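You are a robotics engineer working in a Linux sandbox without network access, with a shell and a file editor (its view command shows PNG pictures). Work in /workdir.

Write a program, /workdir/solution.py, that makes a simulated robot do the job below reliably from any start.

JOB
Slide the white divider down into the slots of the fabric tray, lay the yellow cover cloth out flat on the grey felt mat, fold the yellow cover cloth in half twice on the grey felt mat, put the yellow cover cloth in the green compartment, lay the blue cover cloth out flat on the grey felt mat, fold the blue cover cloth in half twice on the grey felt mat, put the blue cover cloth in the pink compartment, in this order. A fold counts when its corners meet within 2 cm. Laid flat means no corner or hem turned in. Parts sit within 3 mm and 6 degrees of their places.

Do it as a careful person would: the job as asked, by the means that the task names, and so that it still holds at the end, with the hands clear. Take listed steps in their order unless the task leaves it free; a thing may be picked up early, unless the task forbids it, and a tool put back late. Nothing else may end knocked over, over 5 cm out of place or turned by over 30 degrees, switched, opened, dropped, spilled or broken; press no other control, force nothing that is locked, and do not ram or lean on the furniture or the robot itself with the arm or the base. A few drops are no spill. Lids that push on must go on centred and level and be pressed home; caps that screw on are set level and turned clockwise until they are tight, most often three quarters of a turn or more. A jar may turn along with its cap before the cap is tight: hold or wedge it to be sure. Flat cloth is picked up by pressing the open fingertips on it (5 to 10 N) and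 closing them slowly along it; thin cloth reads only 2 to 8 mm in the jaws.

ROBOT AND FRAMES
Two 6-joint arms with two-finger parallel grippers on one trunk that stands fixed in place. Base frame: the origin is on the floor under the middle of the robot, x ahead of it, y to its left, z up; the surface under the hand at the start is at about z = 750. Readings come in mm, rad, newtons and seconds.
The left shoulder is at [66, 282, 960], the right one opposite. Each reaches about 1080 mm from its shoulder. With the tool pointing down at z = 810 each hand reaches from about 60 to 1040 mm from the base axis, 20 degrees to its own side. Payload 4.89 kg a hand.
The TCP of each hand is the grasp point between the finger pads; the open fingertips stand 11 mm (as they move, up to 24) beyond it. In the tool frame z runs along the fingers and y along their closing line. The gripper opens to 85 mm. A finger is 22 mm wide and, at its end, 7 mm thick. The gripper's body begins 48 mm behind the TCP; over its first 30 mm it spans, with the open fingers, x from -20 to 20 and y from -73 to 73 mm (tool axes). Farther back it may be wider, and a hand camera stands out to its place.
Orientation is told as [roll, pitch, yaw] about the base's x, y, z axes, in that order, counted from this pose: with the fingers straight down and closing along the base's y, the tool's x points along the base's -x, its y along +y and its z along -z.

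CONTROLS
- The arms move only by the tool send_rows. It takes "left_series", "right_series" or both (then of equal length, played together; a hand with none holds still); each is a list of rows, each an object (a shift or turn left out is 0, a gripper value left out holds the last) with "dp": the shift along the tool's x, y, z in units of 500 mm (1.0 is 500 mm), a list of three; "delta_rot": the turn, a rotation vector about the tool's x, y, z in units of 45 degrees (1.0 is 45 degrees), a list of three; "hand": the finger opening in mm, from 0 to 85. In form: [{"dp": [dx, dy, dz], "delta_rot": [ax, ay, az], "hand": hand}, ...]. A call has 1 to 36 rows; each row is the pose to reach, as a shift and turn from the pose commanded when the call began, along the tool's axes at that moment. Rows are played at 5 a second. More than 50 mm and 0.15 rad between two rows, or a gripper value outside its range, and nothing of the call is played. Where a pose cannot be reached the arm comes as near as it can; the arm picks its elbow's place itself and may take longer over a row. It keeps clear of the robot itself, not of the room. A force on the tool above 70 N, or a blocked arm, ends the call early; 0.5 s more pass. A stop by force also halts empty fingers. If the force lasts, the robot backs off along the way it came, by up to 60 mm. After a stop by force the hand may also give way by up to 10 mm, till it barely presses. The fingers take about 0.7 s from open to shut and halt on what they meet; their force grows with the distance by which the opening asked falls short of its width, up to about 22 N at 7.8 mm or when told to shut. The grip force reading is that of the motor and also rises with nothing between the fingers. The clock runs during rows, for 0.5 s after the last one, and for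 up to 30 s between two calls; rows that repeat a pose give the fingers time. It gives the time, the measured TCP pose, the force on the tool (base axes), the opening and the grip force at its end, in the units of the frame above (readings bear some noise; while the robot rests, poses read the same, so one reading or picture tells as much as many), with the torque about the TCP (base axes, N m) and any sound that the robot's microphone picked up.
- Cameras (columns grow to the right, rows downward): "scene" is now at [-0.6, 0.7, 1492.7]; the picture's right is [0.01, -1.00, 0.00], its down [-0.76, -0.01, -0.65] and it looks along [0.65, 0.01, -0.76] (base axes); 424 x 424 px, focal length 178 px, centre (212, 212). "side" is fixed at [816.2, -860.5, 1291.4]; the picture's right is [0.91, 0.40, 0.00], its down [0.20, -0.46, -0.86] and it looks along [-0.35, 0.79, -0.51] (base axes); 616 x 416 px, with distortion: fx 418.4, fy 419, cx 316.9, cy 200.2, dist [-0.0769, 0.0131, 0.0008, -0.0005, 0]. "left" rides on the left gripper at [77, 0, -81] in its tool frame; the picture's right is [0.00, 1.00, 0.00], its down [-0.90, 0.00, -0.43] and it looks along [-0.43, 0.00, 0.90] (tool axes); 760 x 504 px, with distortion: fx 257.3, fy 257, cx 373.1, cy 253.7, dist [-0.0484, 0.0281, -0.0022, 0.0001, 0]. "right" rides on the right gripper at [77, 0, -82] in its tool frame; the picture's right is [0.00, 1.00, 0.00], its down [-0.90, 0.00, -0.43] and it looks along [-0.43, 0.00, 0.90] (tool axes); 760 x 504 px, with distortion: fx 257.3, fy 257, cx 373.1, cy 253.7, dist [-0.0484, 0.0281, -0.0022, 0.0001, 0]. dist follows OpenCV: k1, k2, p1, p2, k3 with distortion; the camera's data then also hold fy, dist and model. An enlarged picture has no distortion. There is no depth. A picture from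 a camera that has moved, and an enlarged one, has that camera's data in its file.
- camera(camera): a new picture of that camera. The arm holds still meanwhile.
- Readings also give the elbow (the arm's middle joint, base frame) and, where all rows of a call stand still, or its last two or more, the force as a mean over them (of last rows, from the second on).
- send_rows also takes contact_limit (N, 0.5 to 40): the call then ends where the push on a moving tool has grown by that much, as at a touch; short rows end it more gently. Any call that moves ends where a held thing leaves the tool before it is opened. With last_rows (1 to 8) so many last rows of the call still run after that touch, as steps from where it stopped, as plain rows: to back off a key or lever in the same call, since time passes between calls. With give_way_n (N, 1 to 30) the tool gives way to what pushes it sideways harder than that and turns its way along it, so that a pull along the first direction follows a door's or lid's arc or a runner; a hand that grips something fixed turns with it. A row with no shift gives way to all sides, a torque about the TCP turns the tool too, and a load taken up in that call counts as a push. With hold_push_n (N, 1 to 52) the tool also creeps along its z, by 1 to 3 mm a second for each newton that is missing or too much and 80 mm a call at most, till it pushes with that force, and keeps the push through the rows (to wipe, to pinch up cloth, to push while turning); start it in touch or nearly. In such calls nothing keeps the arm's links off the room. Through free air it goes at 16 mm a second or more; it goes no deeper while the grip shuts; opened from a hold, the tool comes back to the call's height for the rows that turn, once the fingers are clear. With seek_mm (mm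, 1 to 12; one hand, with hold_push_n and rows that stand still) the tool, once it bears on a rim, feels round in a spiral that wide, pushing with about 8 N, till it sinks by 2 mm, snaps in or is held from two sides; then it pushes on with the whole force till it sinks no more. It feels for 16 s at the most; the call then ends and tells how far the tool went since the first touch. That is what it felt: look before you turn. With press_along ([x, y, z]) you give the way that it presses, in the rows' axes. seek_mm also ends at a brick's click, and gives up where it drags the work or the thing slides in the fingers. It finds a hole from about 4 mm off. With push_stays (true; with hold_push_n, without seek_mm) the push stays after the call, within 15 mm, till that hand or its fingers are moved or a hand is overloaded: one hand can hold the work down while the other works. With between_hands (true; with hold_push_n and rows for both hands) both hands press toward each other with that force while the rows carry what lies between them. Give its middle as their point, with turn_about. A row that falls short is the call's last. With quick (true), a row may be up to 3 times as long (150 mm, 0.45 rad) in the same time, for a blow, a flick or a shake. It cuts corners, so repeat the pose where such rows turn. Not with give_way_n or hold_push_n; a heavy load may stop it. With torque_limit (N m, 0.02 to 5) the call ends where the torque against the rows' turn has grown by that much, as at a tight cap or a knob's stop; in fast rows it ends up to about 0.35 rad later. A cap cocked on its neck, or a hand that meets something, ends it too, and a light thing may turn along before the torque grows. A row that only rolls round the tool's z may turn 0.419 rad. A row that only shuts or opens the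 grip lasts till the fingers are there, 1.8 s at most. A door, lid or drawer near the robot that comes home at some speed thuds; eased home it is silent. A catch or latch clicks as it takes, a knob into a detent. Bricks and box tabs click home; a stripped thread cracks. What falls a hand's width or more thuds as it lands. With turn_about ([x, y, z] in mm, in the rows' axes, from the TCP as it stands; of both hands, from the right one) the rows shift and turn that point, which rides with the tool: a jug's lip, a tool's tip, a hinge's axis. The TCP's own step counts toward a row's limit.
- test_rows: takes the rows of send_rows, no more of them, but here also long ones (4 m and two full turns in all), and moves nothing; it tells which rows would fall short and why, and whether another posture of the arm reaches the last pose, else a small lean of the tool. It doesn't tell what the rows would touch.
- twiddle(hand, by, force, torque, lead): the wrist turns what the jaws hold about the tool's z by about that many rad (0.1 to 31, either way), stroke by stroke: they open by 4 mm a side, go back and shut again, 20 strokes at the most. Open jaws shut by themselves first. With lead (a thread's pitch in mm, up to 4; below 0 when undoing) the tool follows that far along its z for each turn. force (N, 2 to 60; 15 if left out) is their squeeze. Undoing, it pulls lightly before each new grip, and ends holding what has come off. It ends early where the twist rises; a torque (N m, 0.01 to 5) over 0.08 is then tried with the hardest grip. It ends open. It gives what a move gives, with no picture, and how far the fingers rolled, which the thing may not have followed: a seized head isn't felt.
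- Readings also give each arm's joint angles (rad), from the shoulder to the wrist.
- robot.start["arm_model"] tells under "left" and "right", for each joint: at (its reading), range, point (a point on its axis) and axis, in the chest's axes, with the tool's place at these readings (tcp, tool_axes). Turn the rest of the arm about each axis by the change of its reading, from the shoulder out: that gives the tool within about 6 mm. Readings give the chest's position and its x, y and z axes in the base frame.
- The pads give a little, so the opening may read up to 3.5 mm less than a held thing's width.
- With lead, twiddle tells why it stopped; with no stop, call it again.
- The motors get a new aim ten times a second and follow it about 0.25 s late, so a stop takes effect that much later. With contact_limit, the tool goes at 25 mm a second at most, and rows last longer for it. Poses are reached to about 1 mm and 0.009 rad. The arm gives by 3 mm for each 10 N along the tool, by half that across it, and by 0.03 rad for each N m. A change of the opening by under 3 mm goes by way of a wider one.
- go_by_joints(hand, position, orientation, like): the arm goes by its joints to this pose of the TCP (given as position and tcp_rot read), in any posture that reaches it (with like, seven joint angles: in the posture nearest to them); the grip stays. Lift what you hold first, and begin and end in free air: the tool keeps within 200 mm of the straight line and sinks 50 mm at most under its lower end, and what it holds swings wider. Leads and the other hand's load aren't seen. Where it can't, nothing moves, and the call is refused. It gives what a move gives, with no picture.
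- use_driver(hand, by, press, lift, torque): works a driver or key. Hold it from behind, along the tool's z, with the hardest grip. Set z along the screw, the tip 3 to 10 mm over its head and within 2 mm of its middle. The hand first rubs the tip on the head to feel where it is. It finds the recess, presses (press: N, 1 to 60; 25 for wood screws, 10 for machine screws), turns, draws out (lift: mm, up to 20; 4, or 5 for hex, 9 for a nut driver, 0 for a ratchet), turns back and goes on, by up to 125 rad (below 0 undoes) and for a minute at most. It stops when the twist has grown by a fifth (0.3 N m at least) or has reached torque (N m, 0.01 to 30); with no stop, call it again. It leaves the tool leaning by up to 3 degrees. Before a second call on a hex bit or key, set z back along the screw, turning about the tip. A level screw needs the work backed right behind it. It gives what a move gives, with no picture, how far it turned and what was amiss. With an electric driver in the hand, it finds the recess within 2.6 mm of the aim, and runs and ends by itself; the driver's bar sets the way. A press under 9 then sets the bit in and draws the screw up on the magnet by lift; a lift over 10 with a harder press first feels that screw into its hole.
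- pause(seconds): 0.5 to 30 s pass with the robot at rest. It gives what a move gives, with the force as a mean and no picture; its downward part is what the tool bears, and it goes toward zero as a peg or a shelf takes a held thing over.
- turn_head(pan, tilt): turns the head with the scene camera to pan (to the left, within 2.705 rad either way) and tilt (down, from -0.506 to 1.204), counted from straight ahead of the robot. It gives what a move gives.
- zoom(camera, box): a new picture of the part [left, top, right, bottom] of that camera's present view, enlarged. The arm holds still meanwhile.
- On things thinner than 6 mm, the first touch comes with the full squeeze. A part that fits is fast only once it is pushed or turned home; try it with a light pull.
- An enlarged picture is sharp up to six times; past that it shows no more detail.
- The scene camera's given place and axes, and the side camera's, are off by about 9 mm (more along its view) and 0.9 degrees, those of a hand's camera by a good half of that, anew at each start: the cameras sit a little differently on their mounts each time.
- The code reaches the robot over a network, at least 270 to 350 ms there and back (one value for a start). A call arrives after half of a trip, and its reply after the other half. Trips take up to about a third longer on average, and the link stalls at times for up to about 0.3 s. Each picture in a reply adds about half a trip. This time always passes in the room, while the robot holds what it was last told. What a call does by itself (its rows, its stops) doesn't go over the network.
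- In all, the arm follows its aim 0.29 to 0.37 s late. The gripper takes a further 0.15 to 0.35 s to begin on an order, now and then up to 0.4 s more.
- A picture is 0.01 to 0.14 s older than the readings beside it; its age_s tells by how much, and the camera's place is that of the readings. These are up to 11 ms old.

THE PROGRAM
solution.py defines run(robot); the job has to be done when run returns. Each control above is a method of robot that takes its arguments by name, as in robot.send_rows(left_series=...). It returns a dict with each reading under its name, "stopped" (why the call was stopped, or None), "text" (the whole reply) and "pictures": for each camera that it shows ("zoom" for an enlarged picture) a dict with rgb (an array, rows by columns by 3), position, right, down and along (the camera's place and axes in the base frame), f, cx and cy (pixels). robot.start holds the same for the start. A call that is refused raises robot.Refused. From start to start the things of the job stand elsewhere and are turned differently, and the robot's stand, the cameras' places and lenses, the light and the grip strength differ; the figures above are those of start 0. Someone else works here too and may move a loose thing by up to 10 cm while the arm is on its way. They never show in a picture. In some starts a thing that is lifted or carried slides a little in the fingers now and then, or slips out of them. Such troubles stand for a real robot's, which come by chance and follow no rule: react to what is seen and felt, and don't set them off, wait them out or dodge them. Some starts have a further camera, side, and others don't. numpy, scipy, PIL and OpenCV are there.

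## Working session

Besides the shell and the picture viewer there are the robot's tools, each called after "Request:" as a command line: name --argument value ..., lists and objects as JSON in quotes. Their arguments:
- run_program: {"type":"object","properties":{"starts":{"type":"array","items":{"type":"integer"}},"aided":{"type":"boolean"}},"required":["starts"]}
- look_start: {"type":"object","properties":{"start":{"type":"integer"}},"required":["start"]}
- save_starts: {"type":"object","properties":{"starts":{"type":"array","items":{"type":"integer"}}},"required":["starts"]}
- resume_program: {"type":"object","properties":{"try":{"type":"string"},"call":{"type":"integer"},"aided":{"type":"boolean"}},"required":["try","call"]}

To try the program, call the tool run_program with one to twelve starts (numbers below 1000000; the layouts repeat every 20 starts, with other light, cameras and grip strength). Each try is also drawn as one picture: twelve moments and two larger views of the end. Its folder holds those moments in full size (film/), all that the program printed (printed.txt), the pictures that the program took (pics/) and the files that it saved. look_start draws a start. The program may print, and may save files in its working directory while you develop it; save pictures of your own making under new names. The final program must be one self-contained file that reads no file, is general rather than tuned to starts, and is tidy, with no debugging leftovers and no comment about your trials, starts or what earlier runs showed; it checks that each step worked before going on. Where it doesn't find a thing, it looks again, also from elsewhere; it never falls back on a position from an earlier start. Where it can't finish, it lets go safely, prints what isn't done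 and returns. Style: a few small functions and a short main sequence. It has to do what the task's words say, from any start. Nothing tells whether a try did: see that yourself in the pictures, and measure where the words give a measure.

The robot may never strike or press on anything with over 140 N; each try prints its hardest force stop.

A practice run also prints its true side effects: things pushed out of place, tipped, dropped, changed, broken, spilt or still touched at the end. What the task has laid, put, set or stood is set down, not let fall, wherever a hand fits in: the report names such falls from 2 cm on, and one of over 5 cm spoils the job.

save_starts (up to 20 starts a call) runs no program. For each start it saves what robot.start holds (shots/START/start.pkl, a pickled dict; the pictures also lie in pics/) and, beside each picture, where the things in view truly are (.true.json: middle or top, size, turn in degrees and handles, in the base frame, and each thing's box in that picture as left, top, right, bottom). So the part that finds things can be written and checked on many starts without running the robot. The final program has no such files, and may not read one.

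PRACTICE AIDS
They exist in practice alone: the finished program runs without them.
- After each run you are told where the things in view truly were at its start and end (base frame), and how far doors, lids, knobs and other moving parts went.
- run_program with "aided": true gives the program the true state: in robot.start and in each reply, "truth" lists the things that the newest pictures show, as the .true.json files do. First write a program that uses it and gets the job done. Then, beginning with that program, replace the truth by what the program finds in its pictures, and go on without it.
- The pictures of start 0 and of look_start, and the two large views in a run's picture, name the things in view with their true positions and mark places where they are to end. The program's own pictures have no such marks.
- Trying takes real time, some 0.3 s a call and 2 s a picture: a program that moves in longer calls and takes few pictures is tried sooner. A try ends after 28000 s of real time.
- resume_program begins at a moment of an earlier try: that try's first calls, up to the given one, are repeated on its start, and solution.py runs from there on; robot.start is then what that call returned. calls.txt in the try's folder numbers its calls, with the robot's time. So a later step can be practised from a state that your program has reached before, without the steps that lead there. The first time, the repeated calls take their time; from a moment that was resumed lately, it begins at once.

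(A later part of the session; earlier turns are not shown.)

```bash
cd /workdir && cat src/10_base.py src/20_vision.py
```

```text
"""Fit the divider, then flatten, fold and stow the two cover cloths (mm, degrees, newtons)."""
import itertools
import re
from collections import namedtuple
from contextlib import suppress

import cv2
import numpy as np
from scipy.ndimage import binary_fill_holes, binary_opening, gaussian_filter1d, minimum_filter1d
from scipy.optimize import least_squares
from scipy.spatial.transform import Rotation

HANDS = ("left", "right")
OUTWARD = {"left": 1.0, "right": -1.0}
FINGERS_DOWN = np.diag([-1.0, 1.0, -1.0])
CAMERA_IN_TOOL = np.array([77.0, 0.0, -82.0])
CAMERA_PITCH = 25.5
YAW_LIMIT = 140.0
UP = np.array([0.0, 0.0, 1.0])
TIME_LIMIT = 1800.0


class Failed(Exception):
    """A step of the job could not be completed."""


class Mishap(Exception):
    """A move was blocked or a grip did not hold; what was being done has to be begun again."""


# ---------------------------------------------------------------- geometry

def xyz(xy, z):
    return np.array([xy[0], xy[1], z], float)


def unit(v):
    return np.asarray(v, float) / np.linalg.norm(v)


def distance(a, b):
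    return np.linalg.norm(np.subtract(a, b), axis=-1)


def heading(degrees):
    return np.array([np.cos(np.radians(degrees)), np.sin(np.radians(degrees))])


def bearing(v):
    return np.degrees(np.arctan2(v[1], v[0]))


def across(v):
    return np.array([-v[1], v[0]])


def wrap(angle, period=360.0, around=0.0):
    return (angle - around + period / 2) % period - period / 2 + around


def aim(yaw=0.0, pitch=0.0):
    """Tool angles; the fingers close along the bearing yaw + 90, the camera stands toward yaw + 180."""
    return np.array([0.0, pitch, yaw])


def tool_axes(angles):
    return Rotation.from_euler("xyz", angles, degrees=True).as_matrix() @ FINGERS_DOWN


class Pose(namedtuple("Pose", "pos angles grip", defaults=(None, None, None))):
    """A place of the TCP, tool angles and finger opening; what is None stays as it is."""

    def shifted(self, by):
        return self._replace(pos=self.pos + by)


def tip_reach(opening):
    """How far the fingertips stand beyond the TCP."""
    return float(np.interp(opening, [0, 10, 25, 40, 60, 85], [24.2, 24.4, 23.8, 22.4, 18.7, 10.7]))


def tips_at(xy, z, angles, opening=0.0):
    """The pose that brings the middle of the fingertips to a point."""
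    return Pose(xyz(xy, z) - tip_reach(opening) * tool_axes(angles)[:, 2], angles, opening)


def fingertips(pose):
    return pose.pos + tip_reach(pose.grip) * tool_axes(pose.angles)[:, 2]


def raised(poses, by):
    return {hand: pose.shifted(by * UP) for hand, pose in poses.items()}


def parked(hand):
    return Pose(np.array([580.0, OUTWARD[hand] * 340, 1020.0]), aim())


def hand_for(xy):
    return "left" if xy[1] > 0 else "right"


def other(hand):
    return HANDS[hand == "left"]


def eased(rows):
    """Shares of a move after each row, starting and ending slowly; no step exceeds 1 / rows."""
    ramp = int(min(3, rows / 2))
    count = max(1, int(np.ceil(rows)) + ramp)
    steps = np.minimum(np.minimum(np.arange(1, count + 1), np.arange(count, 0, -1)), ramp + 1)
    return np.cumsum(steps) / steps.sum()


def through(knots, rows):
    """The values for each row of an eased move that passes through the knots."""
    return np.transpose([np.interp(eased(rows), np.linspace(0, 1, len(knots)), column)
                         for column in np.transpose(knots)])


# ---------------------------------------------------------------- arms

class Arms:
    """Moves the hands to poses in the base frame and keeps the newest readings."""

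    def __init__(self, robot):
        self.robot = robot
        self.readings = robot.start
        self.commanded = {hand: self.pose(hand) for hand in HANDS}

    def pose(self, hand):
        return Pose(np.array(self.readings[hand + "_position"], float), np.degrees(self.readings[hand + "_tcp_rot"]))

    def opening(self, hand):
        return self.readings[hand + "_grip_width"]

    def holds(self, hand):
        return 0.5 < self.opening(hand) < 16

    def in_time(self):
        return self.readings["time"] < TIME_LIMIT

    def row(self, hand, pose):
        now = self.commanded[hand]
        axes = tool_axes(now.angles)
        turn = Rotation.from_matrix(axes.T @ tool_axes(pose.angles)).as_rotvec()
        row = {"dp": (axes.T @ (pose.pos - now.pos) / 500).tolist(), "delta_rot": (turn / (np.pi / 4)).tolist()}
        return row if pose.grip is None else {**row, "hand": float(pose.grip)}

    def send(self, paths, options):
        """One call of rows; gives the reason if it ended early or far from its goal."""
        series = {hand + "_series": [self.row(hand, pose) for pose in path] for hand, path in paths.items()}
        try:
            self.readings = self.robot.send_rows(**series, **options)
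        except self.robot.Refused as refusal:
            raise Mishap(str(refusal)) from refusal
        stop = self.readings["stopped"]
        for hand, path in paths.items():
            reached = self.pose(hand)
            gap = max(distance(reached.pos, path[-1].pos), 2 * distance(reached.angles, path[-1].angles))
            if gap > 15 and "out of reach" in self.readings["text"]:
                stop = stop or "a pose was out of reach"
            self.commanded[hand] = reached if stop or gap > 4 or "hold_push_n" in options else path[-1]
        return stop

    def play(self, paths, **options):
        """Plays one pose a row for each hand; tells if what the fingers felt ended it early."""
        length = max(len(path) for path in paths.values())
        paths = {hand: path + path[-1:] * (length - len(path)) for hand, path in paths.items()}
        carrying = [hand for hand, path in paths.items() if self.holds(hand) and not any(pose.grip for pose in path)]
        for first in range(0, length, 36):
            stop = self.send({hand: path[first:first + 36] for hand, path in paths.items()}, options)
            if not all(map(self.holds, carrying)):
                raise Mishap("a grip was lost")
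            if stop and "left the tool" in stop and "hold_push_n" not in options:
                row = re.search(r"row (\d+)", stop)
                return self.play_on(paths, min(first + (int(row.group(1)) if row else 36), length - 1), options)
            if stop and ("left the tool" in stop or "contact_limit" in options):
                return True
            if stop:
                raise Mishap(stop)
        return False

    def play_on(self, paths, row, options):
        """Leads from where the hands are into the paths at that row, and plays the rest."""
        lead = self.plan({hand: path[row] for hand, path in paths.items()})
        return self.play({hand: lead[hand] + path[row + 1:] for hand, path in paths.items()}, **options)

    def can_reach(self, *stages):
        series = {hand + "_series": [self.row(hand, stage[hand]) for stage in stages] for hand in stages[0]}
        return "fall short" not in self.robot.test_rows(**series)["text"]

    def plan(self, *stages, speed=200.0):
        """Eased straight moves; a stage gives each moving hand its next pose."""
        now = {hand: self.commanded[hand] for stage in stages for hand in stage}
        paths = {hand: [] for hand in now}
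        for stage in stages:
            goals = {hand: stage.get(hand, Pose()) for hand in now}
            shifts = {h: 0 * UP if g.pos is None else g.pos - now[h].pos for h, g in goals.items()}
            turns = {h: 0 * UP if g.angles is None else g.angles - now[h].angles for h, g in goals.items()}
            rows = max(max(np.linalg.norm(shifts[h]) / (speed / 5), np.linalg.norm(turns[h]) / 8) for h in now)
            for hand, (pos, angles, _) in now.items():
                paths[hand] += [Pose(pos + t * shifts[hand], angles + t * turns[hand], goals[hand].grip)
                                for t in eased(rows)]
            now = {hand: path[-1] for hand, path in paths.items()}
        return paths

    def move(self, *stages, speed=200.0, rest=0, **options):
        paths = self.plan(*stages, speed=speed)
        return self.play({hand: path + path[-1:] * rest for hand, path in paths.items()}, **options)

    def follow(self, rows, **options):
        """Plays rows that each give the moving hands their poses, and dwells on the last."""
        return self.play({hand: [row[hand] for row in rows + rows[-1:]] for hand in rows[0]}, **options)

    def move_exactly(self, poses, within=0.8):
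        """Moves there and takes out what the readings show to be left over."""
        for _ in range(4):
            self.move(poses, speed=150)
            reached = {hand: self.pose(hand) for hand in poses}
            if all(distance(reached[hand].pos, pose.pos) < within
                   and distance(reached[hand].angles, pose.angles) < within for hand, pose in poses.items()):
                return
            self.commanded.update(reached)

    def lower(self, hand, by, force=5.0):
        """Lowers a hand until it, or what it holds, touches something; tells if it did."""
        return self.move({hand: Pose(self.commanded[hand].pos - by * UP)}, speed=25, contact_limit=force)

    def let_go(self, hands, opening=30.0, rise=80.0):
        """Opens the fingers and draws them back and up."""
        self.move({hand: Pose(grip=opening) for hand in hands}, rest=3)
        clear = {hand: Pose(self.commanded[hand].pos - 30 * tool_axes(self.commanded[hand].angles)[:, 2])
                 for hand in hands}
        self.move(clear, raised(clear, rise - 30), speed=120)

    def park(self):
        self.move({hand: parked(hand) for hand in HANDS})


# ---------------------------------------------------------------- cameras

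class View:
    """A picture with its camera; mount holds the camera's shift and turn from its reported place."""

    def __init__(self, picture, mount=np.zeros(6), gains=np.ones(3)):
        self.rgb, self.gains = np.asarray(picture["rgb"]), np.float32(gains)
        axes = np.array([picture["right"], picture["down"], picture["along"]], float)
        self.pos = np.asarray(picture["position"], float) + axes.T @ mount[:3]
        self.axes = Rotation.from_rotvec(mount[3:]).as_matrix() @ axes
        self.focal = np.array([picture["f"], picture.get("fy", picture["f"])])
        self.centre = np.array([picture["cx"], picture["cy"]]) - 0.5
        self.dist = np.asarray(picture.get("dist", np.zeros(5)), float)

    def pixels(self, points):
        local = (np.asarray(points, float) - self.pos) @ self.axes.T
        depth = np.maximum(local[..., 2], 1e-3)
        x, y = np.clip(local[..., 0] / depth, -3, 3), np.clip(local[..., 1] / depth, -3, 3)
        k1, k2, p1, p2, k3 = self.dist
        r2 = x * x + y * y
        radial = 1 + r2 * (k1 + r2 * (k2 + r2 * k3))
        bent = np.stack([x * radial + 2 * p1 * x * y + p2 * (r2 + 2 * x * x),
                         y * radial + 2 * p2 * x * y + p1 * (r2 + 2 * y * y)], -1)
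        return bent * self.focal + self.centre

    def on_plane(self, pixels, z):
        bent = (np.asarray(pixels, float).reshape(-1, 1, 2) - self.centre) / self.focal
        straight = cv2.undistortPoints(bent, np.eye(3), self.dist).reshape(-1, 2)
        rays = np.c_[straight, np.ones(len(straight))] @ self.axes
        return self.pos[:2] + rays[:, :2] * ((z - self.pos[2]) / rays[:, 2:])

    def shows(self, places, z):
        at = self.pixels(np.c_[places, np.full(len(places), z)])
        return bool(np.all((at > 4) & (at < np.array(self.rgb.shape[1::-1]) - 5)))

    def colours(self, points):
        """The colours seen at a grid of points; black where they lie outside the picture."""
        at = self.pixels(points).astype(np.float32)
        return cv2.remap(self.rgb.astype(np.float32), at[..., 0], at[..., 1], cv2.INTER_LINEAR) * self.gains


def camera_over(xy, z, yaw=0.0, tilt=0.0, grip=None):
    """The tool pose whose camera, at height z over xy, looks down, tilted by that much."""
    angles = aim(yaw, CAMERA_PITCH + tilt)
    return Pose(xyz(xy, z) - tool_axes(angles) @ CAMERA_IN_TOOL, angles, grip)


Colour = namedtuple("Colour", "hue spread palest deepest")


class Plan:
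    """A picture resampled onto the level plane z, in hue (degrees), saturation and brightness."""

    def __init__(self, view, box, step=1.0):
        self.box, self.step = box, step
        rows, columns = (np.arange(-side / 2, side / 2 + step / 2, step) for side in box.size)
        self.grid = box.point(np.stack(np.meshgrid(rows, columns, indexing="ij"), -1))
        self.rgb = view.colours(np.dstack([self.grid, np.full(self.grid.shape[:2], box.z)]))
        self.hue, self.sat, self.val = cv2.split(cv2.cvtColor(self.rgb / 255, cv2.COLOR_RGB2HSV))

    def mask(self, colour):
        palest = colour.palest * np.interp(self.val, [0.85, 0.95], [1, 0.6])
        return ((np.abs(wrap(self.hue - colour.hue)) < colour.spread) & (self.val > 0.06)
                & (self.sat > palest) & (self.sat < colour.deepest))

    def outlines(self, mask, closing=0.0, opening=0.0):
        """The outlines of a mask's patches in the base frame, anticlockwise, the largest first."""
        mask = mask.astype(np.uint8)
        for operation, size in ((cv2.MORPH_CLOSE, closing), (cv2.MORPH_OPEN, opening)):
            cells = int(size / self.step) | 1
            mask = cv2.morphologyEx(mask, operation, cv2.getStructuringElement(cv2.MORPH_ELLIPSE, (cells, cells)))
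        contours, _ = cv2.findContours(mask, cv2.RETR_EXTERNAL, cv2.CHAIN_APPROX_NONE)
        found = [self.grid[contour[:, 0, 1], contour[:, 0, 0]] for contour in contours if len(contour) > 20]
        return sorted((o if area(o) > 0 else o[::-1] for o in found), key=area, reverse=True)


class Box(namedtuple("Box", "centre size yaw z")):
    """A level rectangle; its first side lies along the bearing yaw."""

    @classmethod
    def around(cls, points, z):
        centre, size, yaw = cv2.minAreaRect(np.asarray(points, np.float32))
        if size[0] < size[1]:
            size, yaw = size[::-1], yaw + 90
        return cls(np.array(centre), np.array(size), wrap(yaw, 180), z)

    @property
    def axes(self):
        return np.array([heading(self.yaw), heading(self.yaw + 90)])

    @property
    def corners(self):
        return self.point(np.array([[1, 1], [-1, 1], [-1, -1], [1, -1]]) * self.size / 2)

    def point(self, local):
        return self.centre + np.asarray(local, float) @ self.axes

    def local(self, points):
        return (np.asarray(points, float) - self.centre) @ self.axes.T

    def outside(self, points):
        """How far points lie outside the nearest side (negative inside)."""
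        return np.max(np.abs(self.local(points)) - np.asarray(self.size) / 2, axis=-1)

    def sized(self, *size):
        return self._replace(size=np.array(size, float))

    def facing(self, yaw):
        """The same rectangle, with that side first which lies nearest to the bearing."""
        quarters = round((yaw - self.yaw) / 90)
        return self._replace(yaw=self.yaw + 90 * quarters, size=np.roll(self.size, quarters))


def square(centre, side, z):
    return Box(np.asarray(centre, float), np.array([side, side], float), 0.0, z)


TABLE = Box(np.array([650.0, 0.0]), np.array([800.0, 1400.0]), 0.0, 750.0)
MAT_SIZE = np.array([380.0, 380.0])


def area(outline):
    x, y = np.transpose(outline)
    return (x @ np.roll(y, -1) - y @ np.roll(x, -1)) / 2


def best_box(plan, masks, size, closing=0.0, tolerance=0.15):
    """The rectangle round the patch that is most like one of that size, or None."""
    best, least = None, tolerance
    for mask in masks:
        for outline in plan.outlines(mask, closing, opening=6)[:6]:
            box = Box.around(outline, plan.box.z)
            misfit = max(np.abs(box.size / size - 1).max(), 0.5 * abs(area(outline) / np.prod(size) - 1))
            if misfit < least:
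                best, least = outline, misfit
    return None if best is None else fit_box(best, plan.box.z)


def fit_box(outline, z):
    """The rectangle along which most of the outline runs."""
    def misfit(p):
        return Box(p[:2], p[2:4], p[4], z).outside(outline[::3])
    box = Box.around(outline, z)
    p = least_squares(misfit, np.r_[box.centre, box.size, box.yaw], loss="cauchy", f_scale=2.0).x
    return Box(p[:2], p[2:4], p[4], z)


def steps_along(view, starts, outward, z, reach, shade):
    """Where shade(colours) rises most steeply on lines through starts; also by how much."""
    offsets = np.arange(-reach, reach + 0.1, 0.25)
    lines = starts[:, None] + offsets[:, None] * outward
    colours = view.colours(np.dstack([lines, np.full(lines.shape[:2], z)]))
    slope = gaussian_filter1d(shade(colours), 4.0, axis=1, order=1, mode="nearest")
    peak = np.maximum(slope - 0.6 * slope.max(1, keepdims=True), 0)
    peak *= np.abs(offsets - offsets[slope.argmax(1)][:, None]) < 3
    seen = (colours.sum(2).min(1) > 0) & (peak.sum(1) > 0)
    found = starts + (peak @ offsets / np.maximum(peak.sum(1), 1e-9))[:, None] * outward
    return found[seen], slope.max(1)[seen]


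# ---------------------------------------------------------------- the mat and the cameras' mounts

def find_mat(view):
    plan = Plan(view, TABLE, step=4.0)
    smooth = cv2.GaussianBlur(plan.val, (0, 0), 1.0)
    masks = ((smooth < level) & (smooth > 0.4 * level) & (plan.sat < 0.3) for level in np.arange(0.2, 0.8, 0.04))
    mat = best_box(plan, masks, MAT_SIZE)
    return mat and mat.facing(0)


def first_change(rgb):
    smooth = gaussian_filter1d(rgb, 4.0, axis=1)
    change = np.abs(smooth / (smooth[:, :16].mean(1, keepdims=True) + 1) - 1).max(2)
    return np.maximum.accumulate(np.clip(change, 0.12, 0.4), axis=1)


def brightening(rgb):
    return rgb.min(2) / (rgb.min(2)[:, :8].mean(1, keepdims=True) + 1)


def mat_edge_pixels(view, mat, reach, shade):
    pixels = []
    for side in range(4):
        outward = heading(mat.yaw + 90 * side)
        starts = mat.centre + outward * mat.size[side % 2] / 2 + np.outer(np.linspace(-170, 170, 35), across(outward))
        points, rise = steps_along(view, starts, outward, mat.z, reach, shade)
        pixels += list(view.pixels(np.c_[points, np.full(len(points), mat.z)])[rise > 0.012])
    return np.reshape(pixels, (-1, 2))


def fit_mount(pictures, mat):
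    """The camera's mount and the mat's place that make the mat's edges agree in all pictures."""
    def unpack(p):
        return p[:6], Box(p[6:8], MAT_SIZE, p[8], p[9])

    def misfit(p, edges):
        mount, box = unpack(p)
        gaps = [box.outside(View(picture, mount).on_plane(pixels, box.z))
                for picture, pixels in zip(pictures, edges) if len(pixels)]
        priors = np.r_[mount[:3] / 30, mount[3:] / 0.06, (box.z - TABLE.z) / 30]
        return np.concatenate(gaps + [np.repeat(priors, 12) / 3])

    p = np.r_[np.zeros(6), mat.centre, mat.yaw, mat.z]
    for reach, shade, scale in ((45, first_change, 8.0), (16, first_change, 3.0),
                                (10, brightening, 1.0), (4, brightening, 0.4)):
        mount, mat = unpack(p)
        edges = [mat_edge_pixels(View(picture, mount), mat, reach, shade) for picture in pictures]
        p = least_squares(misfit, p, args=(edges,), loss="cauchy", f_scale=scale, x_scale="jac").x
    return unpack(p)


def grey_gains(view, mat):
    """The factors on red, green and blue that make the felt look grey."""
    grey = np.median(Plan(view, mat.sized(300, 300), step=4.0).rgb.reshape(-1, 3), axis=0)
    return grey.mean() / grey


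def find_brink(view, mat):
    """The x of the table's near edge, the first change in the picture on the way from the mat to the robot."""
    starts = mat.point(np.c_[np.full(21, -mat.size[0] / 2 - 66), np.linspace(-170, 170, 21)])
    points, _ = steps_along(view, starts, -mat.axes[0], TABLE.z, 60, first_change)
    if len(points) < 5:
        raise Failed("the table's edge was not found")
    return np.median(points[:, 0])


class Eyes:
    """The hands' cameras, with their mounts and colour casts measured on the grey mat."""

    def __init__(self, arms):
        self.arms, self.robot = arms, arms.robot
        self.mounts = {hand: np.zeros(6) for hand in HANDS}
        self.gains = {hand: np.ones(3) for hand in HANDS}
        self.mat = (find_mat(View(self.robot.start["pictures"]["scene"]))
                    or self.search(find_mat, "grey mat", TABLE.centre))
        self.brink = np.mean([find_brink(self.calibrate(hand), self.mat) for hand in HANDS])

    def bring(self, hand, pose):
        """Takes a hand's camera to a pose, by way of the parking places if the straight way is barred."""
        for _ in range(2):
            try:
                self.arms.move({hand: pose, other(hand): parked(other(hand))}, rest=2)
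                return
            except Mishap:
                self.arms.park()

    def calibrate(self, hand):
        """Measures that hand's camera and the mat from five sides; gives the last view, from above."""
        side, pictures = OUTWARD[hand], []
        for yaw, tilt, z in ((-80 * side, -20, 1040), (0, -25, 1020), (0, -10, 1100),
                             (80 * side, 15, 1040), (90 * side, -16, 1160)):
            xy = self.mat.centre + heading(yaw) * (np.tan(np.radians(tilt)) * (z - TABLE.z) + 30)
            self.bring(hand, camera_over(xy, z, yaw, tilt, grip=0))
            pictures.append(self.robot.camera(camera=hand)["pictures"][hand])
        self.mounts[hand], self.mat = fit_mount(pictures, self.mat)
        view = View(pictures[-1], self.mounts[hand])
        self.gains[hand] = grey_gains(view, self.mat)
        return view

    def zoom(self, camera, box):
        picture = self.robot.zoom(camera=camera, box=box)["pictures"]["zoom"]
        return View(picture, self.mounts[camera], self.gains[camera])

    def wide(self, camera):
        return View(self.robot.camera(camera=camera)["pictures"][camera], self.mounts[camera], self.gains[camera])

    def look(self, xy, half=230.0):
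        """An enlarged picture from straight above xy that shows that far to each side."""
        hand = hand_for(np.subtract(xy, [0, 40]))
        height = float(np.clip(1.95 * half, 220, 450))
        self.bring(hand, camera_over(xy, TABLE.z + height, 90 * OUTWARD[hand], -16, grip=85))
        return self.zoom(hand, [150, 15, 596, 305])

    def sightings(self, finder, near):
        """What the finder makes of wide pictures of the table, from the nearest place first and then from others."""
        for y in 2 * sorted((-470, -300, 0, 300, 470), key=lambda y: abs(y - near[1])):
            xy = TABLE.centre + [0, y]
            hand = hand_for(xy)
            self.bring(hand, camera_over(xy, 1150, 90 * OUTWARD[hand], -10, grip=85))
            found = finder(self.wide(hand))
            if found is not None:
                yield found

    def search(self, finder, name, near):
        for found in self.sightings(finder, near):
            return found
        raise Failed(f"the {name} was not found")

    def measure(self, name, roughly, finely, half, near, known=None):
        """A thing's box as seen from straight above; it is searched for whenever it is not where expected."""
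        for guess in itertools.chain([known] if known else [], self.sightings(roughly, near)):
            for wider in (0, 0, 30):
                found = finely(self.look(guess.centre, half + wider), guess.centre)
                if found and distance(found.centre, guess.centre) < 18:
                    return found
                guess = found or guess
        raise Failed(f"the {name} was not found")
```

```bash
cd /workdir && cat src/30_divider.py src/60_main.py
```

```text
# ---------------------------------------------------------------- the tray and the divider

FLOOR_COLOURS = {"green": Colour(125, 45, 0.07, 0.6), "pink": Colour(338, 27, 0.07, 0.6)}
WOOD = Colour(29, 13, 0.27, 0.8)
FLOOR_SIZE = np.array([174.0, 171.0])
FLOOR_PLACES = {"green": 89.5, "pink": -89.5}
FLOOR_Z = TABLE.z + 7
TRAY_SIZE = np.array([364.0, 188.0])
STAND_SIZE = np.array([90.0, 40.0])
STAND_Z = TABLE.z + 20
DIVIDER_LENGTH = 174.0
DIVIDER_HEIGHT = 46.0
DIVIDER_TOP = TABLE.z + 52
GRIP_ABOVE_TOP = 4.0
DIVIDER_GRIP_Z = DIVIDER_TOP + GRIP_ABOVE_TOP
CARRYING_Z = DIVIDER_GRIP_Z + 50
STRADDLE = 66.0


def floor_of(tray, compartment):
    return Box(tray.point([FLOOR_PLACES[compartment], 0]), FLOOR_SIZE, tray.yaw, FLOOR_Z)


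def tray_in(view, region, step, tolerance, known):
    """The tray by its two floors; one will do if it is known which way round the tray stands."""
    plan = Plan(view, region._replace(z=FLOOR_Z), step)
    floors = {name: floor for name, colour in FLOOR_COLOURS.items()
              if (floor := best_box(plan, [plan.mask(colour)], FLOOR_SIZE, 5, tolerance))}
    if len(floors) < (1 if known else 2):
        return None
    first, *second = floors.values()
    yaw = bearing(first.centre - second[0].centre) if second else first.facing(known.yaw).yaw
    centre = np.mean([floor.centre - FLOOR_PLACES[name] * heading(yaw) for name, floor in floors.items()], axis=0)
    return Box(centre, TRAY_SIZE, yaw, FLOOR_Z)


def find_tray(eyes, known=None):
    """The tray, looked for first where it was last seen or else to the right of the mat."""
    return eyes.measure("tray", lambda view: tray_in(view, TABLE, 2.0, 0.25, known),
                        lambda view, near: tray_in(view, square(near, 480, FLOOR_Z), 0.7, 0.05, known),
                        140, eyes.mat.point([0, -300]), known)


def stand_in(view, tray, region, step, tolerance):
    """The patch of wood, with bare table or the tray all round it, that is most like the stand."""
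    plan = Plan(view, region._replace(z=STAND_Z), step)
    at_tray = tray.outside(plan.grid) < 10
    bare = binary_opening((plan.sat < WOOD.palest) & (plan.val > 0.2), iterations=2)
    wood = plan.mask(WOOD) & (plan.val > 0.18) & ~at_tray & binary_fill_holes(bare | at_tray)
    stand = best_box(plan, [wood], STAND_SIZE - [0, 8], 13, tolerance=0.7)
    return stand if stand and distance(stand.size, STAND_SIZE) < tolerance else None


def find_stand(eyes, tray):
    """The stand in which the divider waits."""
    return eyes.measure("divider's stand", lambda view: stand_in(view, tray, TABLE, 2.0, np.inf),
                        lambda view, near: stand_in(view, tray, square(near, 300, STAND_Z), 0.5, 4.0),
                        110, tray.centre + 160 * unit(tray.centre - eyes.mat.centre))


def divider_in(view, region, step):
    """The white patch of the divider's length that stands out over the widest range of brightness."""
    plan = Plan(view, region._replace(z=TABLE.z + 15), step)
    white = cv2.GaussianBlur(plan.rgb.min(2), (0, 0), 0.8)
    boxes = [box for level in np.arange(90, 260, 3) for outline in plan.outlines(white > level)[:8]
             if -20 < (box := Box.around(outline, plan.box.z)).size[0] - DIVIDER_LENGTH < 45
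             and box.size[1] < 1.35 * DIVIDER_HEIGHT and area(outline) > 0.5 * np.prod(box.size)]
    alike = max(([b for b in boxes if distance(a.centre, b.centre) < 12] for a in boxes), key=len, default=[])
    return alike[len(alike) // 2] if len(alike) > 1 else None


def find_divider(eyes, near):
    """The divider wherever it has fallen or been laid, looked for first near that place."""
    return eyes.measure("divider", lambda view: divider_in(view, TABLE.sized(480, 1100), 2.0),
                        lambda view, near: divider_in(view, square(near, 420, 0), 1.0), 190, near, square(near, 0, 0))


def footprint(pose):
    """The corners of the patch that the open fingertips cover."""
    return Box(pose.pos[:2], np.array([22, pose.grip + 14]), pose.angles[2], 0).corners


def take_from_stand(arms, eyes, hand, tray):
    for _ in range(4):
        stand = find_stand(eyes, tray)
        grasp = Pose(xyz(stand.centre, DIVIDER_GRIP_Z), aim(wrap(stand.yaw, 180)), 40)
        arms.move_exactly({hand: grasp.shifted(35 * UP)})
        if not arms.lower(hand, 35):
            arms.move({hand: Pose(grip=0)}, rest=3)
            if arms.holds(hand):
                arms.move({hand: Pose(xyz(stand.centre, CARRYING_Z))}, speed=80)
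                return
        arms.let_go([hand], 40)
    raise Mishap("the divider could not be taken from its stand")


def straddle(arms, hand, divider, along):
    """Feels down on both sides of the divider, that far from its middle, shuts the fingers and lifts."""
    above = tips_at(divider.point([along, 0]), TABLE.z + 80, aim(divider.yaw), STRADDLE)
    arms.move({hand: above.shifted(70 * UP), other(hand): parked(other(hand))})
    arms.move_exactly({hand: above}, 1.5)
    arms.lower(hand, 85 if divider.size[1] > 15 else 50)
    arms.move({hand: Pose(arms.commanded[hand].pos + 4 * UP)}, speed=30)
    arms.move({hand: Pose(grip=0)}, rest=4)
    arms.move({hand: Pose(above.pos + 10 * UP)}, speed=60)
    if arms.opening(hand) < 2:
        raise Mishap("the divider was missed")


def put_on_mat(arms, mat, hand):
    """Carries the held divider to the middle of the mat and lowers it until it bears on it."""
    now = arms.commanded[hand].pos
    arms.move({hand: Pose(xyz(now, max(now[2], CARRYING_Z)))}, {hand: Pose(xyz(mat.centre, CARRYING_Z), aim())}, speed=150)
    arms.lower(hand, 85, force=9)


def hand_over(arms, hand, divider):
    """The other hand takes the flat divider by its edges and turns it half way up; this one takes its faces."""
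    along, helper = 0.38 * DIVIDER_LENGTH, other(hand)
    straddle(arms, helper, divider, along)
    middle = xyz(divider.centre, TABLE.z + 150)
    edges = tips_at(middle[:2] + [along, 0], middle[2], np.array([-45 * OUTWARD[helper], 0, 0]), DIVIDER_HEIGHT)
    angles = np.array([-45 * OUTWARD[hand], 0, 0])
    way = tool_axes(angles)[:, 2]
    faces = Pose(middle - (DIVIDER_HEIGHT / 2 + GRIP_ABOVE_TOP) * way, angles, 36)
    arms.move({helper: edges.shifted(2 * tool_axes(edges.angles)[:, 2])._replace(grip=0), hand: faces.shifted(-70 * way)})
    arms.move({hand: faces}, speed=50, rest=1)
    arms.move({hand: Pose(grip=0)}, rest=4)
    arms.let_go([helper], STRADDLE)
    arms.move({helper: parked(helper)})


def take_fallen(arms, eyes, hand, tray, near):
    """Picks the divider up where it stands or lies, so that it ends upright in the hand."""
    for _ in range(4):
        divider = find_divider(eyes, near)
        if eyes.mat.outside(divider.corners).max() < 0 and divider.size[1] > 38 and abs(divider.yaw) < 45:
            return hand_over(arms, hand, divider)
        for along in (0, 15, -15, 30, -30, 50, -50, 70, -70):
            gaps = tray.outside(footprint(Pose(divider.point([along, 0]), aim(divider.yaw), STRADDLE)))
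            if gaps.min() > 3 or gaps.max() < -12:
                break
        else:
            raise Failed("the divider lies too close to a wall of the tray to be gripped")
        straddle(arms, hand, divider, along)
        if arms.holds(hand) and along == 0:
            return
        put_on_mat(arms, eyes.mat, hand)
        arms.let_go([hand], STRADDLE if arms.opening(hand) > 20 else 30)
        near = eyes.mat.centre
    raise Mishap("the divider could not be set upright")


def reseat(arms, mat, hand):
    """Stands the held divider on the mat and grips it anew, level and at the usual depth."""
    put_on_mat(arms, mat, hand)
    arms.move({hand: Pose(grip=11)}, rest=3)
    arms.move({hand: Pose(xyz(mat.centre, mat.z + 1 + DIVIDER_HEIGHT + GRIP_ABOVE_TOP))}, speed=30, rest=1)
    arms.move({hand: Pose(grip=0)}, rest=3)
    arms.move({hand: Pose(xyz(mat.centre, CARRYING_Z))}, speed=80)


def held_offset(arms, eyes, hand, slot):
    """How far the held divider's middle is from the fingers, seen by its end against the dark mat."""
    end_way = -heading(slot.angles[2])
    spot = eyes.mat.point(np.clip(eyes.mat.local(slot.pos[:2]), -MAT_SIZE / 2 + 30, MAT_SIZE / 2 - 30))
    arms.move({hand: Pose(xyz(spot - end_way * DIVIDER_LENGTH / 2, CARRYING_Z), slot.angles)}, speed=150, rest=2)
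    view, tcp = eyes.zoom(hand, [223, 0, 523, 200]), arms.pose(hand).pos
    starts, z = tcp[:2] + end_way * DIVIDER_LENGTH / 2 + np.outer([-1, 0, 1], across(end_way)), tcp[2] - GRIP_ABOVE_TOP
    reach = max((reach for reach in range(4, 17) if view.shows(starts + reach * end_way, z)), default=3)
    ends, drops = steps_along(view, starts, end_way, z, reach, lambda rgb: -brightening(rgb))
    if not arms.holds(hand) or not len(ends) or np.median(drops) < 0.008:
        raise Mishap("the divider's end is not in sight")
    return end_way * np.median((ends - starts.mean(0)) @ end_way)


def slide_in(arms, hand, slot, aside):
    """Lowers the divider at the slot, then that far to either side, until it goes all the way down."""
    for shift in (0 * aside, aside, -aside):
        arms.move_exactly({hand: slot.shifted(xyz(shift, 42))})
        arms.move({hand: slot.shifted(xyz(shift, -4))}, speed=20, contact_limit=5)
        if arms.pose(hand).pos[2] < slot.pos[2] + 6:
            return True
        arms.move({hand: Pose(xyz(arms.commanded[hand].pos, CARRYING_Z))}, speed=50)
    return False


def insert(arms, eyes, hand, slot, level):
    """Slides the held divider in and lets go; it is gripped anew whenever it may not be level."""
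    for turn in (0, 0, 90):
        if not level:
            reseat(arms, eyes.mat, hand)
        aimed = slot.shifted(-xyz(held_offset(arms, eyes, hand, slot), 0))
        if slide_in(arms, hand, aimed, 2.2 * heading(slot.angles[2] + turn)):
            return arms.let_go([hand])
        level = False
    raise Mishap("the divider did not go down into the slots")


def divider_is_home(arms, hand, slot):
    """Feels for the divider's top edge with the shut fingertips."""
    top = tips_at(slot.pos[:2], DIVIDER_TOP, slot.angles)
    arms.move({hand: top.shifted(35 * UP)}, rest=2)
    arms.move({hand: top.shifted(10 * UP)}, speed=60)
    touched = arms.move({hand: top.shifted(-6 * UP)}, speed=12, contact_limit=5)
    height = arms.pose(hand).pos[2] - top.pos[2]
    arms.move({hand: top.shifted(70 * UP)})
    return touched and abs(height) < 3


def slot_of(tray, mat):
    """The pose of the hand that holds the divider at home in the tray."""
    return Pose(xyz(tray.centre, DIVIDER_GRIP_Z), aim(wrap(tray.yaw + 90, 180, bearing(tray.centre - mat.centre))))


def fit_divider(arms, eyes):
    """Slides the divider into its slots, picking it up again if it slips or jams; gives the tray."""
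    tray, lost_at = find_tray(eyes), None
    hand = hand_for(tray.centre)
    for _ in range(6):
        try:
            if lost_at is None:
                take_from_stand(arms, eyes, hand, tray)
            else:
                take_fallen(arms, eyes, hand, tray, lost_at)
            insert(arms, eyes, hand, slot_of(tray, eyes.mat), level=lost_at is None)
            tray = find_tray(eyes, tray)
            if divider_is_home(arms, hand, slot_of(tray, eyes.mat)):
                return tray
            lost_at = tray.centre
        except Mishap:
            holding = [side for side in HANDS if 2 < arms.opening(side) and arms.readings[side + "_grasp_force"] > 5]
            for side in holding[:1]:
                put_on_mat(arms, eyes.mat, side)
            lost_at = arms.pose((holding + [hand])[0]).pos[:2]
            arms.let_go(HANDS, STRADDLE)
            if holding:
                tray = find_tray(eyes, tray)
    raise Failed("the divider did not go down into the slots")


# ---------------------------------------------------------------- the job

CLOTHS = {"yellow": "green", "blue": "pink"}


def give_up(arms):
    """Sets down what the hands hold, where they stand, and takes them clear."""
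    with suppress(Mishap):
        for hand in filter(arms.holds, HANDS):
            arms.move({hand: Pose(xyz(arms.commanded[hand].pos, TABLE.z + 35))}, speed=60, contact_limit=4)
    with suppress(Mishap):
        arms.let_go(HANDS)
        arms.park()


def run(robot):
    arms = Arms(robot)
    to_do = ["divider in the tray"] + [f"{colour} cloth in the {name} compartment" for colour, name in CLOTHS.items()]
    try:
        eyes = Eyes(arms)
        tray = fit_divider(arms, eyes)
        to_do.pop(0)
        for colour, compartment in CLOTHS.items():
            tray = put_away(arms, eyes, tray, colour, compartment)
            to_do.pop(0)
        arms.park()
    except (Failed, Mishap, robot.Refused) as trouble:
        give_up(arms)
        print(f"Stopped: {trouble}. Not done: {'; '.join(to_do) or 'nothing'}.")
```

```bash
cd /workdir && cat src/50_fold.py
```

```text
# ---------------------------------------------------------------- folding

HALF_SIDE = CLOTH_SIDE / 2
MIDDLE_PINCH = (13.0, 40.0)
OVERHANG = 16.0
CLAMP_INSET = 13.0
CLAMP_OPENING = 50.0
CLAMP_TILTS = (46.0, -50.0)
SPLAY = 11.0
# The lower fingertip's way under the overhang: ahead of the table's edge, above its top, the tool's tilt.
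UNDER_OVERHANG = ((-29, 16, 38), (-25, -24, 40), (-6, -22, 42), (-6, -8, 45), (-4, 2, 46), (2, 6, 46))


def edge_point(outline, start, way):
    """Where the outline is met on the way out from a point within it."""
    ahead = outline[(outline - start) @ way > 0]
    near_line = ahead[np.abs((ahead - start) @ across(way)) < 25]
    return start + way * np.median((near_line - start) @ way)


def corner_toward(outline, way):
    return outline[np.argmax(outline @ way)]


def is_rectangle(outline, size, mat):
    """Whether the outline is a rectangle of about that size, with no layer far astray and its middle on the mat."""
    excess = np.sort(Box.around(outline, mat.z).size) - np.sort(size)
    return (excess.min() > -12 and excess.max() < 13 and mat.outside(outline.mean(0)) < -HALF_SIDE / 2
            and shortfalls(outline, fit_box(outline, mat.z).corners).max() < 13)


def trail(arms, ends, way, rise):
    """Lifts hanging cloth that high over these poses, brushes its hems backward and lays it down on a slope."""
    runs, rises = np.cumsum([0, 15, 1.1 * (rise - 37), 110]), [0, 1, rise - 35, rise]

    def back(run):
        return {hand: pose.shifted(xyz(-run * way, np.interp(run, runs, rises))) for hand, pose in ends.items()}

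    top = raised(back(runs[-1]), 12)
    arms.move({hand: Pose(xyz(arms.commanded[hand].pos, pose.pos[2])) for hand, pose in top.items()}, speed=100)
    arms.move(top, back(runs[-1]), speed=120, rest=3)
    arms.follow([back(runs[-1] * (1 - share)) for share in eased(runs[-1] / 14)])


def fold_once(arms, eyes, colour, outline):
    """Lifts the cloth by its middle line and lays it down halved, its near end just over the table's edge."""
    mat, quad, (depth, opening) = eyes.mat, quad_of(outline), MIDDLE_PINCH
    near, *_, far = sorted((quad + np.roll(quad, 1, 0)) / 2, key=lambda middle: middle[0])
    line = unit(far - near)
    starts = {hand: tips_at(edge_point(outline, (near + far) / 2, side * line) - depth * side * line,
                            mat.z + 4, aim(bearing(line)), opening) for hand, side in OUTWARD.items()}
    pinch(arms, starts)
    span = distance(starts["left"].pos, starts["right"].pos) - 2
    middle = np.array([eyes.brink - OVERHANG + depth + span / 2, mat.centre[1] - 75])
    trail(arms, {hand: tips_at(middle + [side * span / 2, 0], mat.z + 14, aim()) for hand, side in OUTWARD.items()},
          heading(-90), HALF_SIDE - opening / 2 - 7)
    arms.let_go(HANDS, 22)
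    outline = find_cloth(eyes, colour, middle + [0, HALF_SIDE / 2])
    if not is_rectangle(outline, (CLOTH_SIDE, HALF_SIDE), mat):
        raise Mishap("the first fold came out askew")
    return outline


def clamping(hand, yaw, tilt):
    """Tool angles for holding an edge flat: fingers closing along the bearing yaw, tilted toward it."""
    side = OUTWARD[hand]
    return Rotation.from_euler("ZXY", [yaw - 90 * side, side * tilt, -SPLAY], degrees=True).as_euler("xyz", degrees=True)


def lower_jaw_at(xy, z, angles, opening):
    """The pose that brings the tip of the lower finger's pad to a point."""
    closing = tool_axes(angles)[:, 1]
    return tips_at(xy, z, angles, opening).shifted(closing * np.sign(closing[2]) * opening / 2)


def clamp(arms, places, yaw):
    """Brings a finger of each hand under the cloth at these places on the table's edge and shuts the other on it."""
    def jaws(ahead, height, tilt, opening=CLAMP_OPENING):
        return {hand: lower_jaw_at(places[hand] + [ahead, 0], TABLE.z + height, clamping(hand, yaw, tilt), opening)
                for hand in HANDS}

    over = {hand: pose.shifted([0, 30 * OUTWARD[hand], 0]) for hand, pose in jaws(17, 120, 15).items()}
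    stages = [jaws(*knot) for knot in UNDER_OVERHANG]
    arms.move(over, *stages[:2])
    arms.move(stages[2], speed=60)
    arms.move(*stages[3:], speed=40)
    openings = [CLAMP_OPENING, CLAMP_OPENING, 38, 26, 14, 0, 0, 0]
    ahead, height, tilt = UNDER_OVERHANG[-1]
    arms.follow([{hand: pose._replace(grip=ordered) for hand, pose in jaws(ahead, height + 1, tilt, opening).items()}
                 for opening, ordered in zip(openings, openings[1:])])
    if not all(map(arms.holds, HANDS)):
        raise Mishap("the end of the cloth was not caught")


def unclamp(arms, way):
    """Lifts the upper fingers off the cloth, draws the lower ones out that way and takes the hands up."""
    held = {hand: (fingertips(pose._replace(grip=0)), pose.angles) for hand, pose in arms.commanded.items()}

    def jaws(out, up, opening=40.0):
        return {hand: lower_jaw_at(tip[:2] + out * way, tip[2] + up, angles, opening)
                for hand, (tip, angles) in held.items()}

    arms.follow([jaws(0, 2, opening) for opening in (12, 24, 36, 40, 40, 40)])
    arms.move(jaws(28, 3), speed=50)
    arms.move(jaws(42, 40), {hand: Pose(pose.pos + [0, 40 * OUTWARD[hand], 130], aim(-90 * OUTWARD[hand]))
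                             for hand, pose in jaws(28, 3).items()})


def corner_below(eyes, colour, near, way):
    """The corner of the cloth that lies on the mat near that place, as the left hand's camera sees it."""
    plan = Plan(eyes.wide("left"), square(near, 160, eyes.mat.z + 3))
    for outline in plan.outlines(plan.mask(CLOTH_COLOURS[colour]), closing=5, opening=3)[:1]:
        if distance(corner_toward(outline, way), near) < 25:
            return corner_toward(outline, way)
    return near


def fold_again(arms, eyes, colour, outline):
    """Clamps the overhanging end of the halved cloth and turns it over onto the far end."""
    mat, box = eyes.mat, fit_box(outline, eyes.mat.z).facing(0)
    ahead, aside = box.axes
    ends = {"left": corner_toward(outline, aside - ahead), "right": box.point(-box.size / 2)}
    if not all(abs(eyes.brink - end[0] - OVERHANG) < 10 for end in ends.values()):
        raise Mishap("the halved cloth does not lie over the table's edge")
    clamp(arms, {hand: np.array([eyes.brink, ends[hand][1] - side * CLAMP_INSET]) for hand, side in OUTWARD.items()},
          box.yaw)
    grips = {hand: fingertips(arms.commanded[hand]._replace(grip=0))[:2] for hand in HANDS}
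    corner = corner_toward(outline, ahead + aside)
    to_grip = (ends["left"] - grips["left"]) @ ahead * ahead - CLAMP_INSET * aside

    def turned(share, shift, height):
        return {hand: tips_at(grips[hand] + share * shift, mat.z + height + 2 * (hand == "right"),
                              clamping(hand, box.yaw, np.interp(share, [0, 1], CLAMP_TILTS))) for hand in HANDS}

    short = ((corner + to_grip - grips["left"]) @ ahead - 35) * ahead
    arms.follow([turned(share, short, np.interp(share, [0, 0.4, 0.65, 1], [8, 80, 80, 36]))
                 for share in (*eased(16), 1, 1)])
    corner = corner_below(eyes, colour, corner, ahead + aside)
    arms.move(turned(1, corner + to_grip - grips["left"], 12), speed=50, rest=2)
    unclamp(arms, ahead)
    outline = find_cloth(eyes, colour, corner - HALF_SIDE / 2 * (ahead + aside))
    if not is_rectangle(outline, (HALF_SIDE, HALF_SIDE), mat):
        raise Mishap("the second fold came out askew")
    return outline


# ---------------------------------------------------------------- stowing

STACK_DEPTHS = {"left": 19.0, "right": 15.0}
STACK_OPENING = 56.0
# The fingertips' ways as run, height and the tool's tilt: up off the mat, and in from a compartment's far wall.
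OFF_MAT = ((0, 8, 0), (20, 54, 13), (54, 88, 25), (105, 130, 38))
INTO_COMPARTMENT = ((-8, 130, 36), (35, 110, 30), (72, 84, 24), (100, 56, 18), (120, 14, 8))


def cornerwise(hand, yaw, tilt=0.0, splay=SPLAY):
    """Tool angles for that hand's near corner of a folded cloth; the hands lean apart by splay."""
    side = OUTWARD[hand]
    lean = Rotation.from_euler("ZYX", [yaw, -tilt, -side * splay], degrees=True)
    return (lean * Rotation.from_euler("z", -45 * side, degrees=True)).as_euler("xyz", degrees=True)


def take_corners(arms, box):
    """Pinches the folded cloth at both near corners, one hand leaning away while the other does; gives the places."""
    places = {hand: box.point(box.size / 2 * [-1, side]) + STACK_DEPTHS[hand] * heading(box.yaw - 45 * side)
              for hand, side in OUTWARD.items()}
    left, right = (tips_at(places[hand], box.z + 5, cornerwise(hand, box.yaw, splay=0), STACK_OPENING) for hand in HANDS)
    arms.move({"left": left.shifted([0, 110, 115])})
    pinch(arms, {"right": right}, lift=2)
    arms.move({"right": tips_at(places["right"], box.z + 8, cornerwise("right", box.yaw, splay=2 * SPLAY))}, speed=40)
    pinch(arms, {"left": left}, lift=2)
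    arms.move({hand: tips_at(places[hand], box.z + 8, cornerwise(hand, box.yaw)) for hand in HANDS}, speed=40)
    if not all(map(arms.holds, HANDS)):
        raise Mishap("a pinch did not take")
    return places["left"], places["right"]


def stowed_outline(eyes, colour, floor):
    """The outline of the cloth in a compartment, without the walls that its colour tints; or None."""
    plan = Plan(eyes.look(floor.centre, 150), floor.sized(*floor.size + 60)._replace(z=floor.z + 8))
    mask = plan.mask(CLOTH_COLOURS[colour])
    if mask.any():
        mask &= plan.val > 0.72 * np.median(plan.val[mask])
    return next(iter(plan.outlines(mask, closing=5, opening=9)), None)


def is_stowed(eyes, colour, floor):
    """Whether the cloth lies within the compartment and is still a folded square."""
    outline = stowed_outline(eyes, colour, floor)
    return (outline is not None and floor.outside(outline).max() < 6 and area(outline) > 0.8 * HALF_SIDE ** 2
            and Box.around(outline, floor.z).size[0] < HALF_SIDE + 18)


def stow(arms, eyes, colour, outline, floor):
    """Carries the folded cloth by its folded edge and draws it in over the compartment's far wall."""
    box, floor = fit_box(outline, eyes.mat.z).facing(0), floor.facing(0)
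    left, right = take_corners(arms, box)
    half = box.axes @ (left - right) / 2

    def holding(frame, xy, height, tilt):
        return {hand: tips_at(xy + side * half @ frame.axes, frame.z + height, cornerwise(hand, frame.yaw, tilt))
                for hand, side in OUTWARD.items()}

    off = [holding(box, (left + right) / 2 + run * box.axes[0], *rest) for run, *rest in through(OFF_MAT, 10)]
    into = [holding(floor, floor.point([floor.size[0] / 2 - run, 0]), *rest)
            for run, *rest in (INTO_COMPARTMENT[0], *through(INTO_COMPARTMENT, 16))]
    arms.follow(off)
    arms.move(raised(off[-1], 60), raised(into[0], 60), speed=140, rest=2)
    arms.move(into[0], speed=70)
    arms.follow(into)
    arms.let_go(HANDS, 28)
    if not is_stowed(eyes, colour, floor):
        raise Mishap("the cloth does not lie folded in its compartment")


def retried(step, arms, eyes, colour, outline, *more):
    """Does a step on the folded cloth, again after a mishap as long as the cloth has kept its shape."""
    size = np.round(Box.around(outline, 0).size / HALF_SIDE) * HALF_SIDE
    for _ in range(3):
        try:
            return step(arms, eyes, colour, outline, *more)
        except Mishap:
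            set_down(arms, eyes.mat)
            outline = find_cloth(eyes, colour, outline.mean(0))
            if not is_rectangle(outline, size, eyes.mat):
                break
    raise Mishap("the cloth has to be laid out again")


def put_away(arms, eyes, tray, colour, compartment):
    """Flattens, folds and stows one cloth, beginning again wherever a step has not worked; gives the tray."""
    for attempt in itertools.count():
        outline = lay_flat(arms, eyes, tray, colour, eyes.mat.centre if attempt else None, folded=attempt > 0)
        try:
            outline = fold_once(arms, eyes, colour, outline)
            outline = retried(fold_again, arms, eyes, colour, outline)
            tray = find_tray(eyes, tray)
            retried(stow, arms, eyes, colour, outline, floor_of(tray, compartment))
            return tray
        except Mishap:
            set_down(arms, eyes.mat)
```

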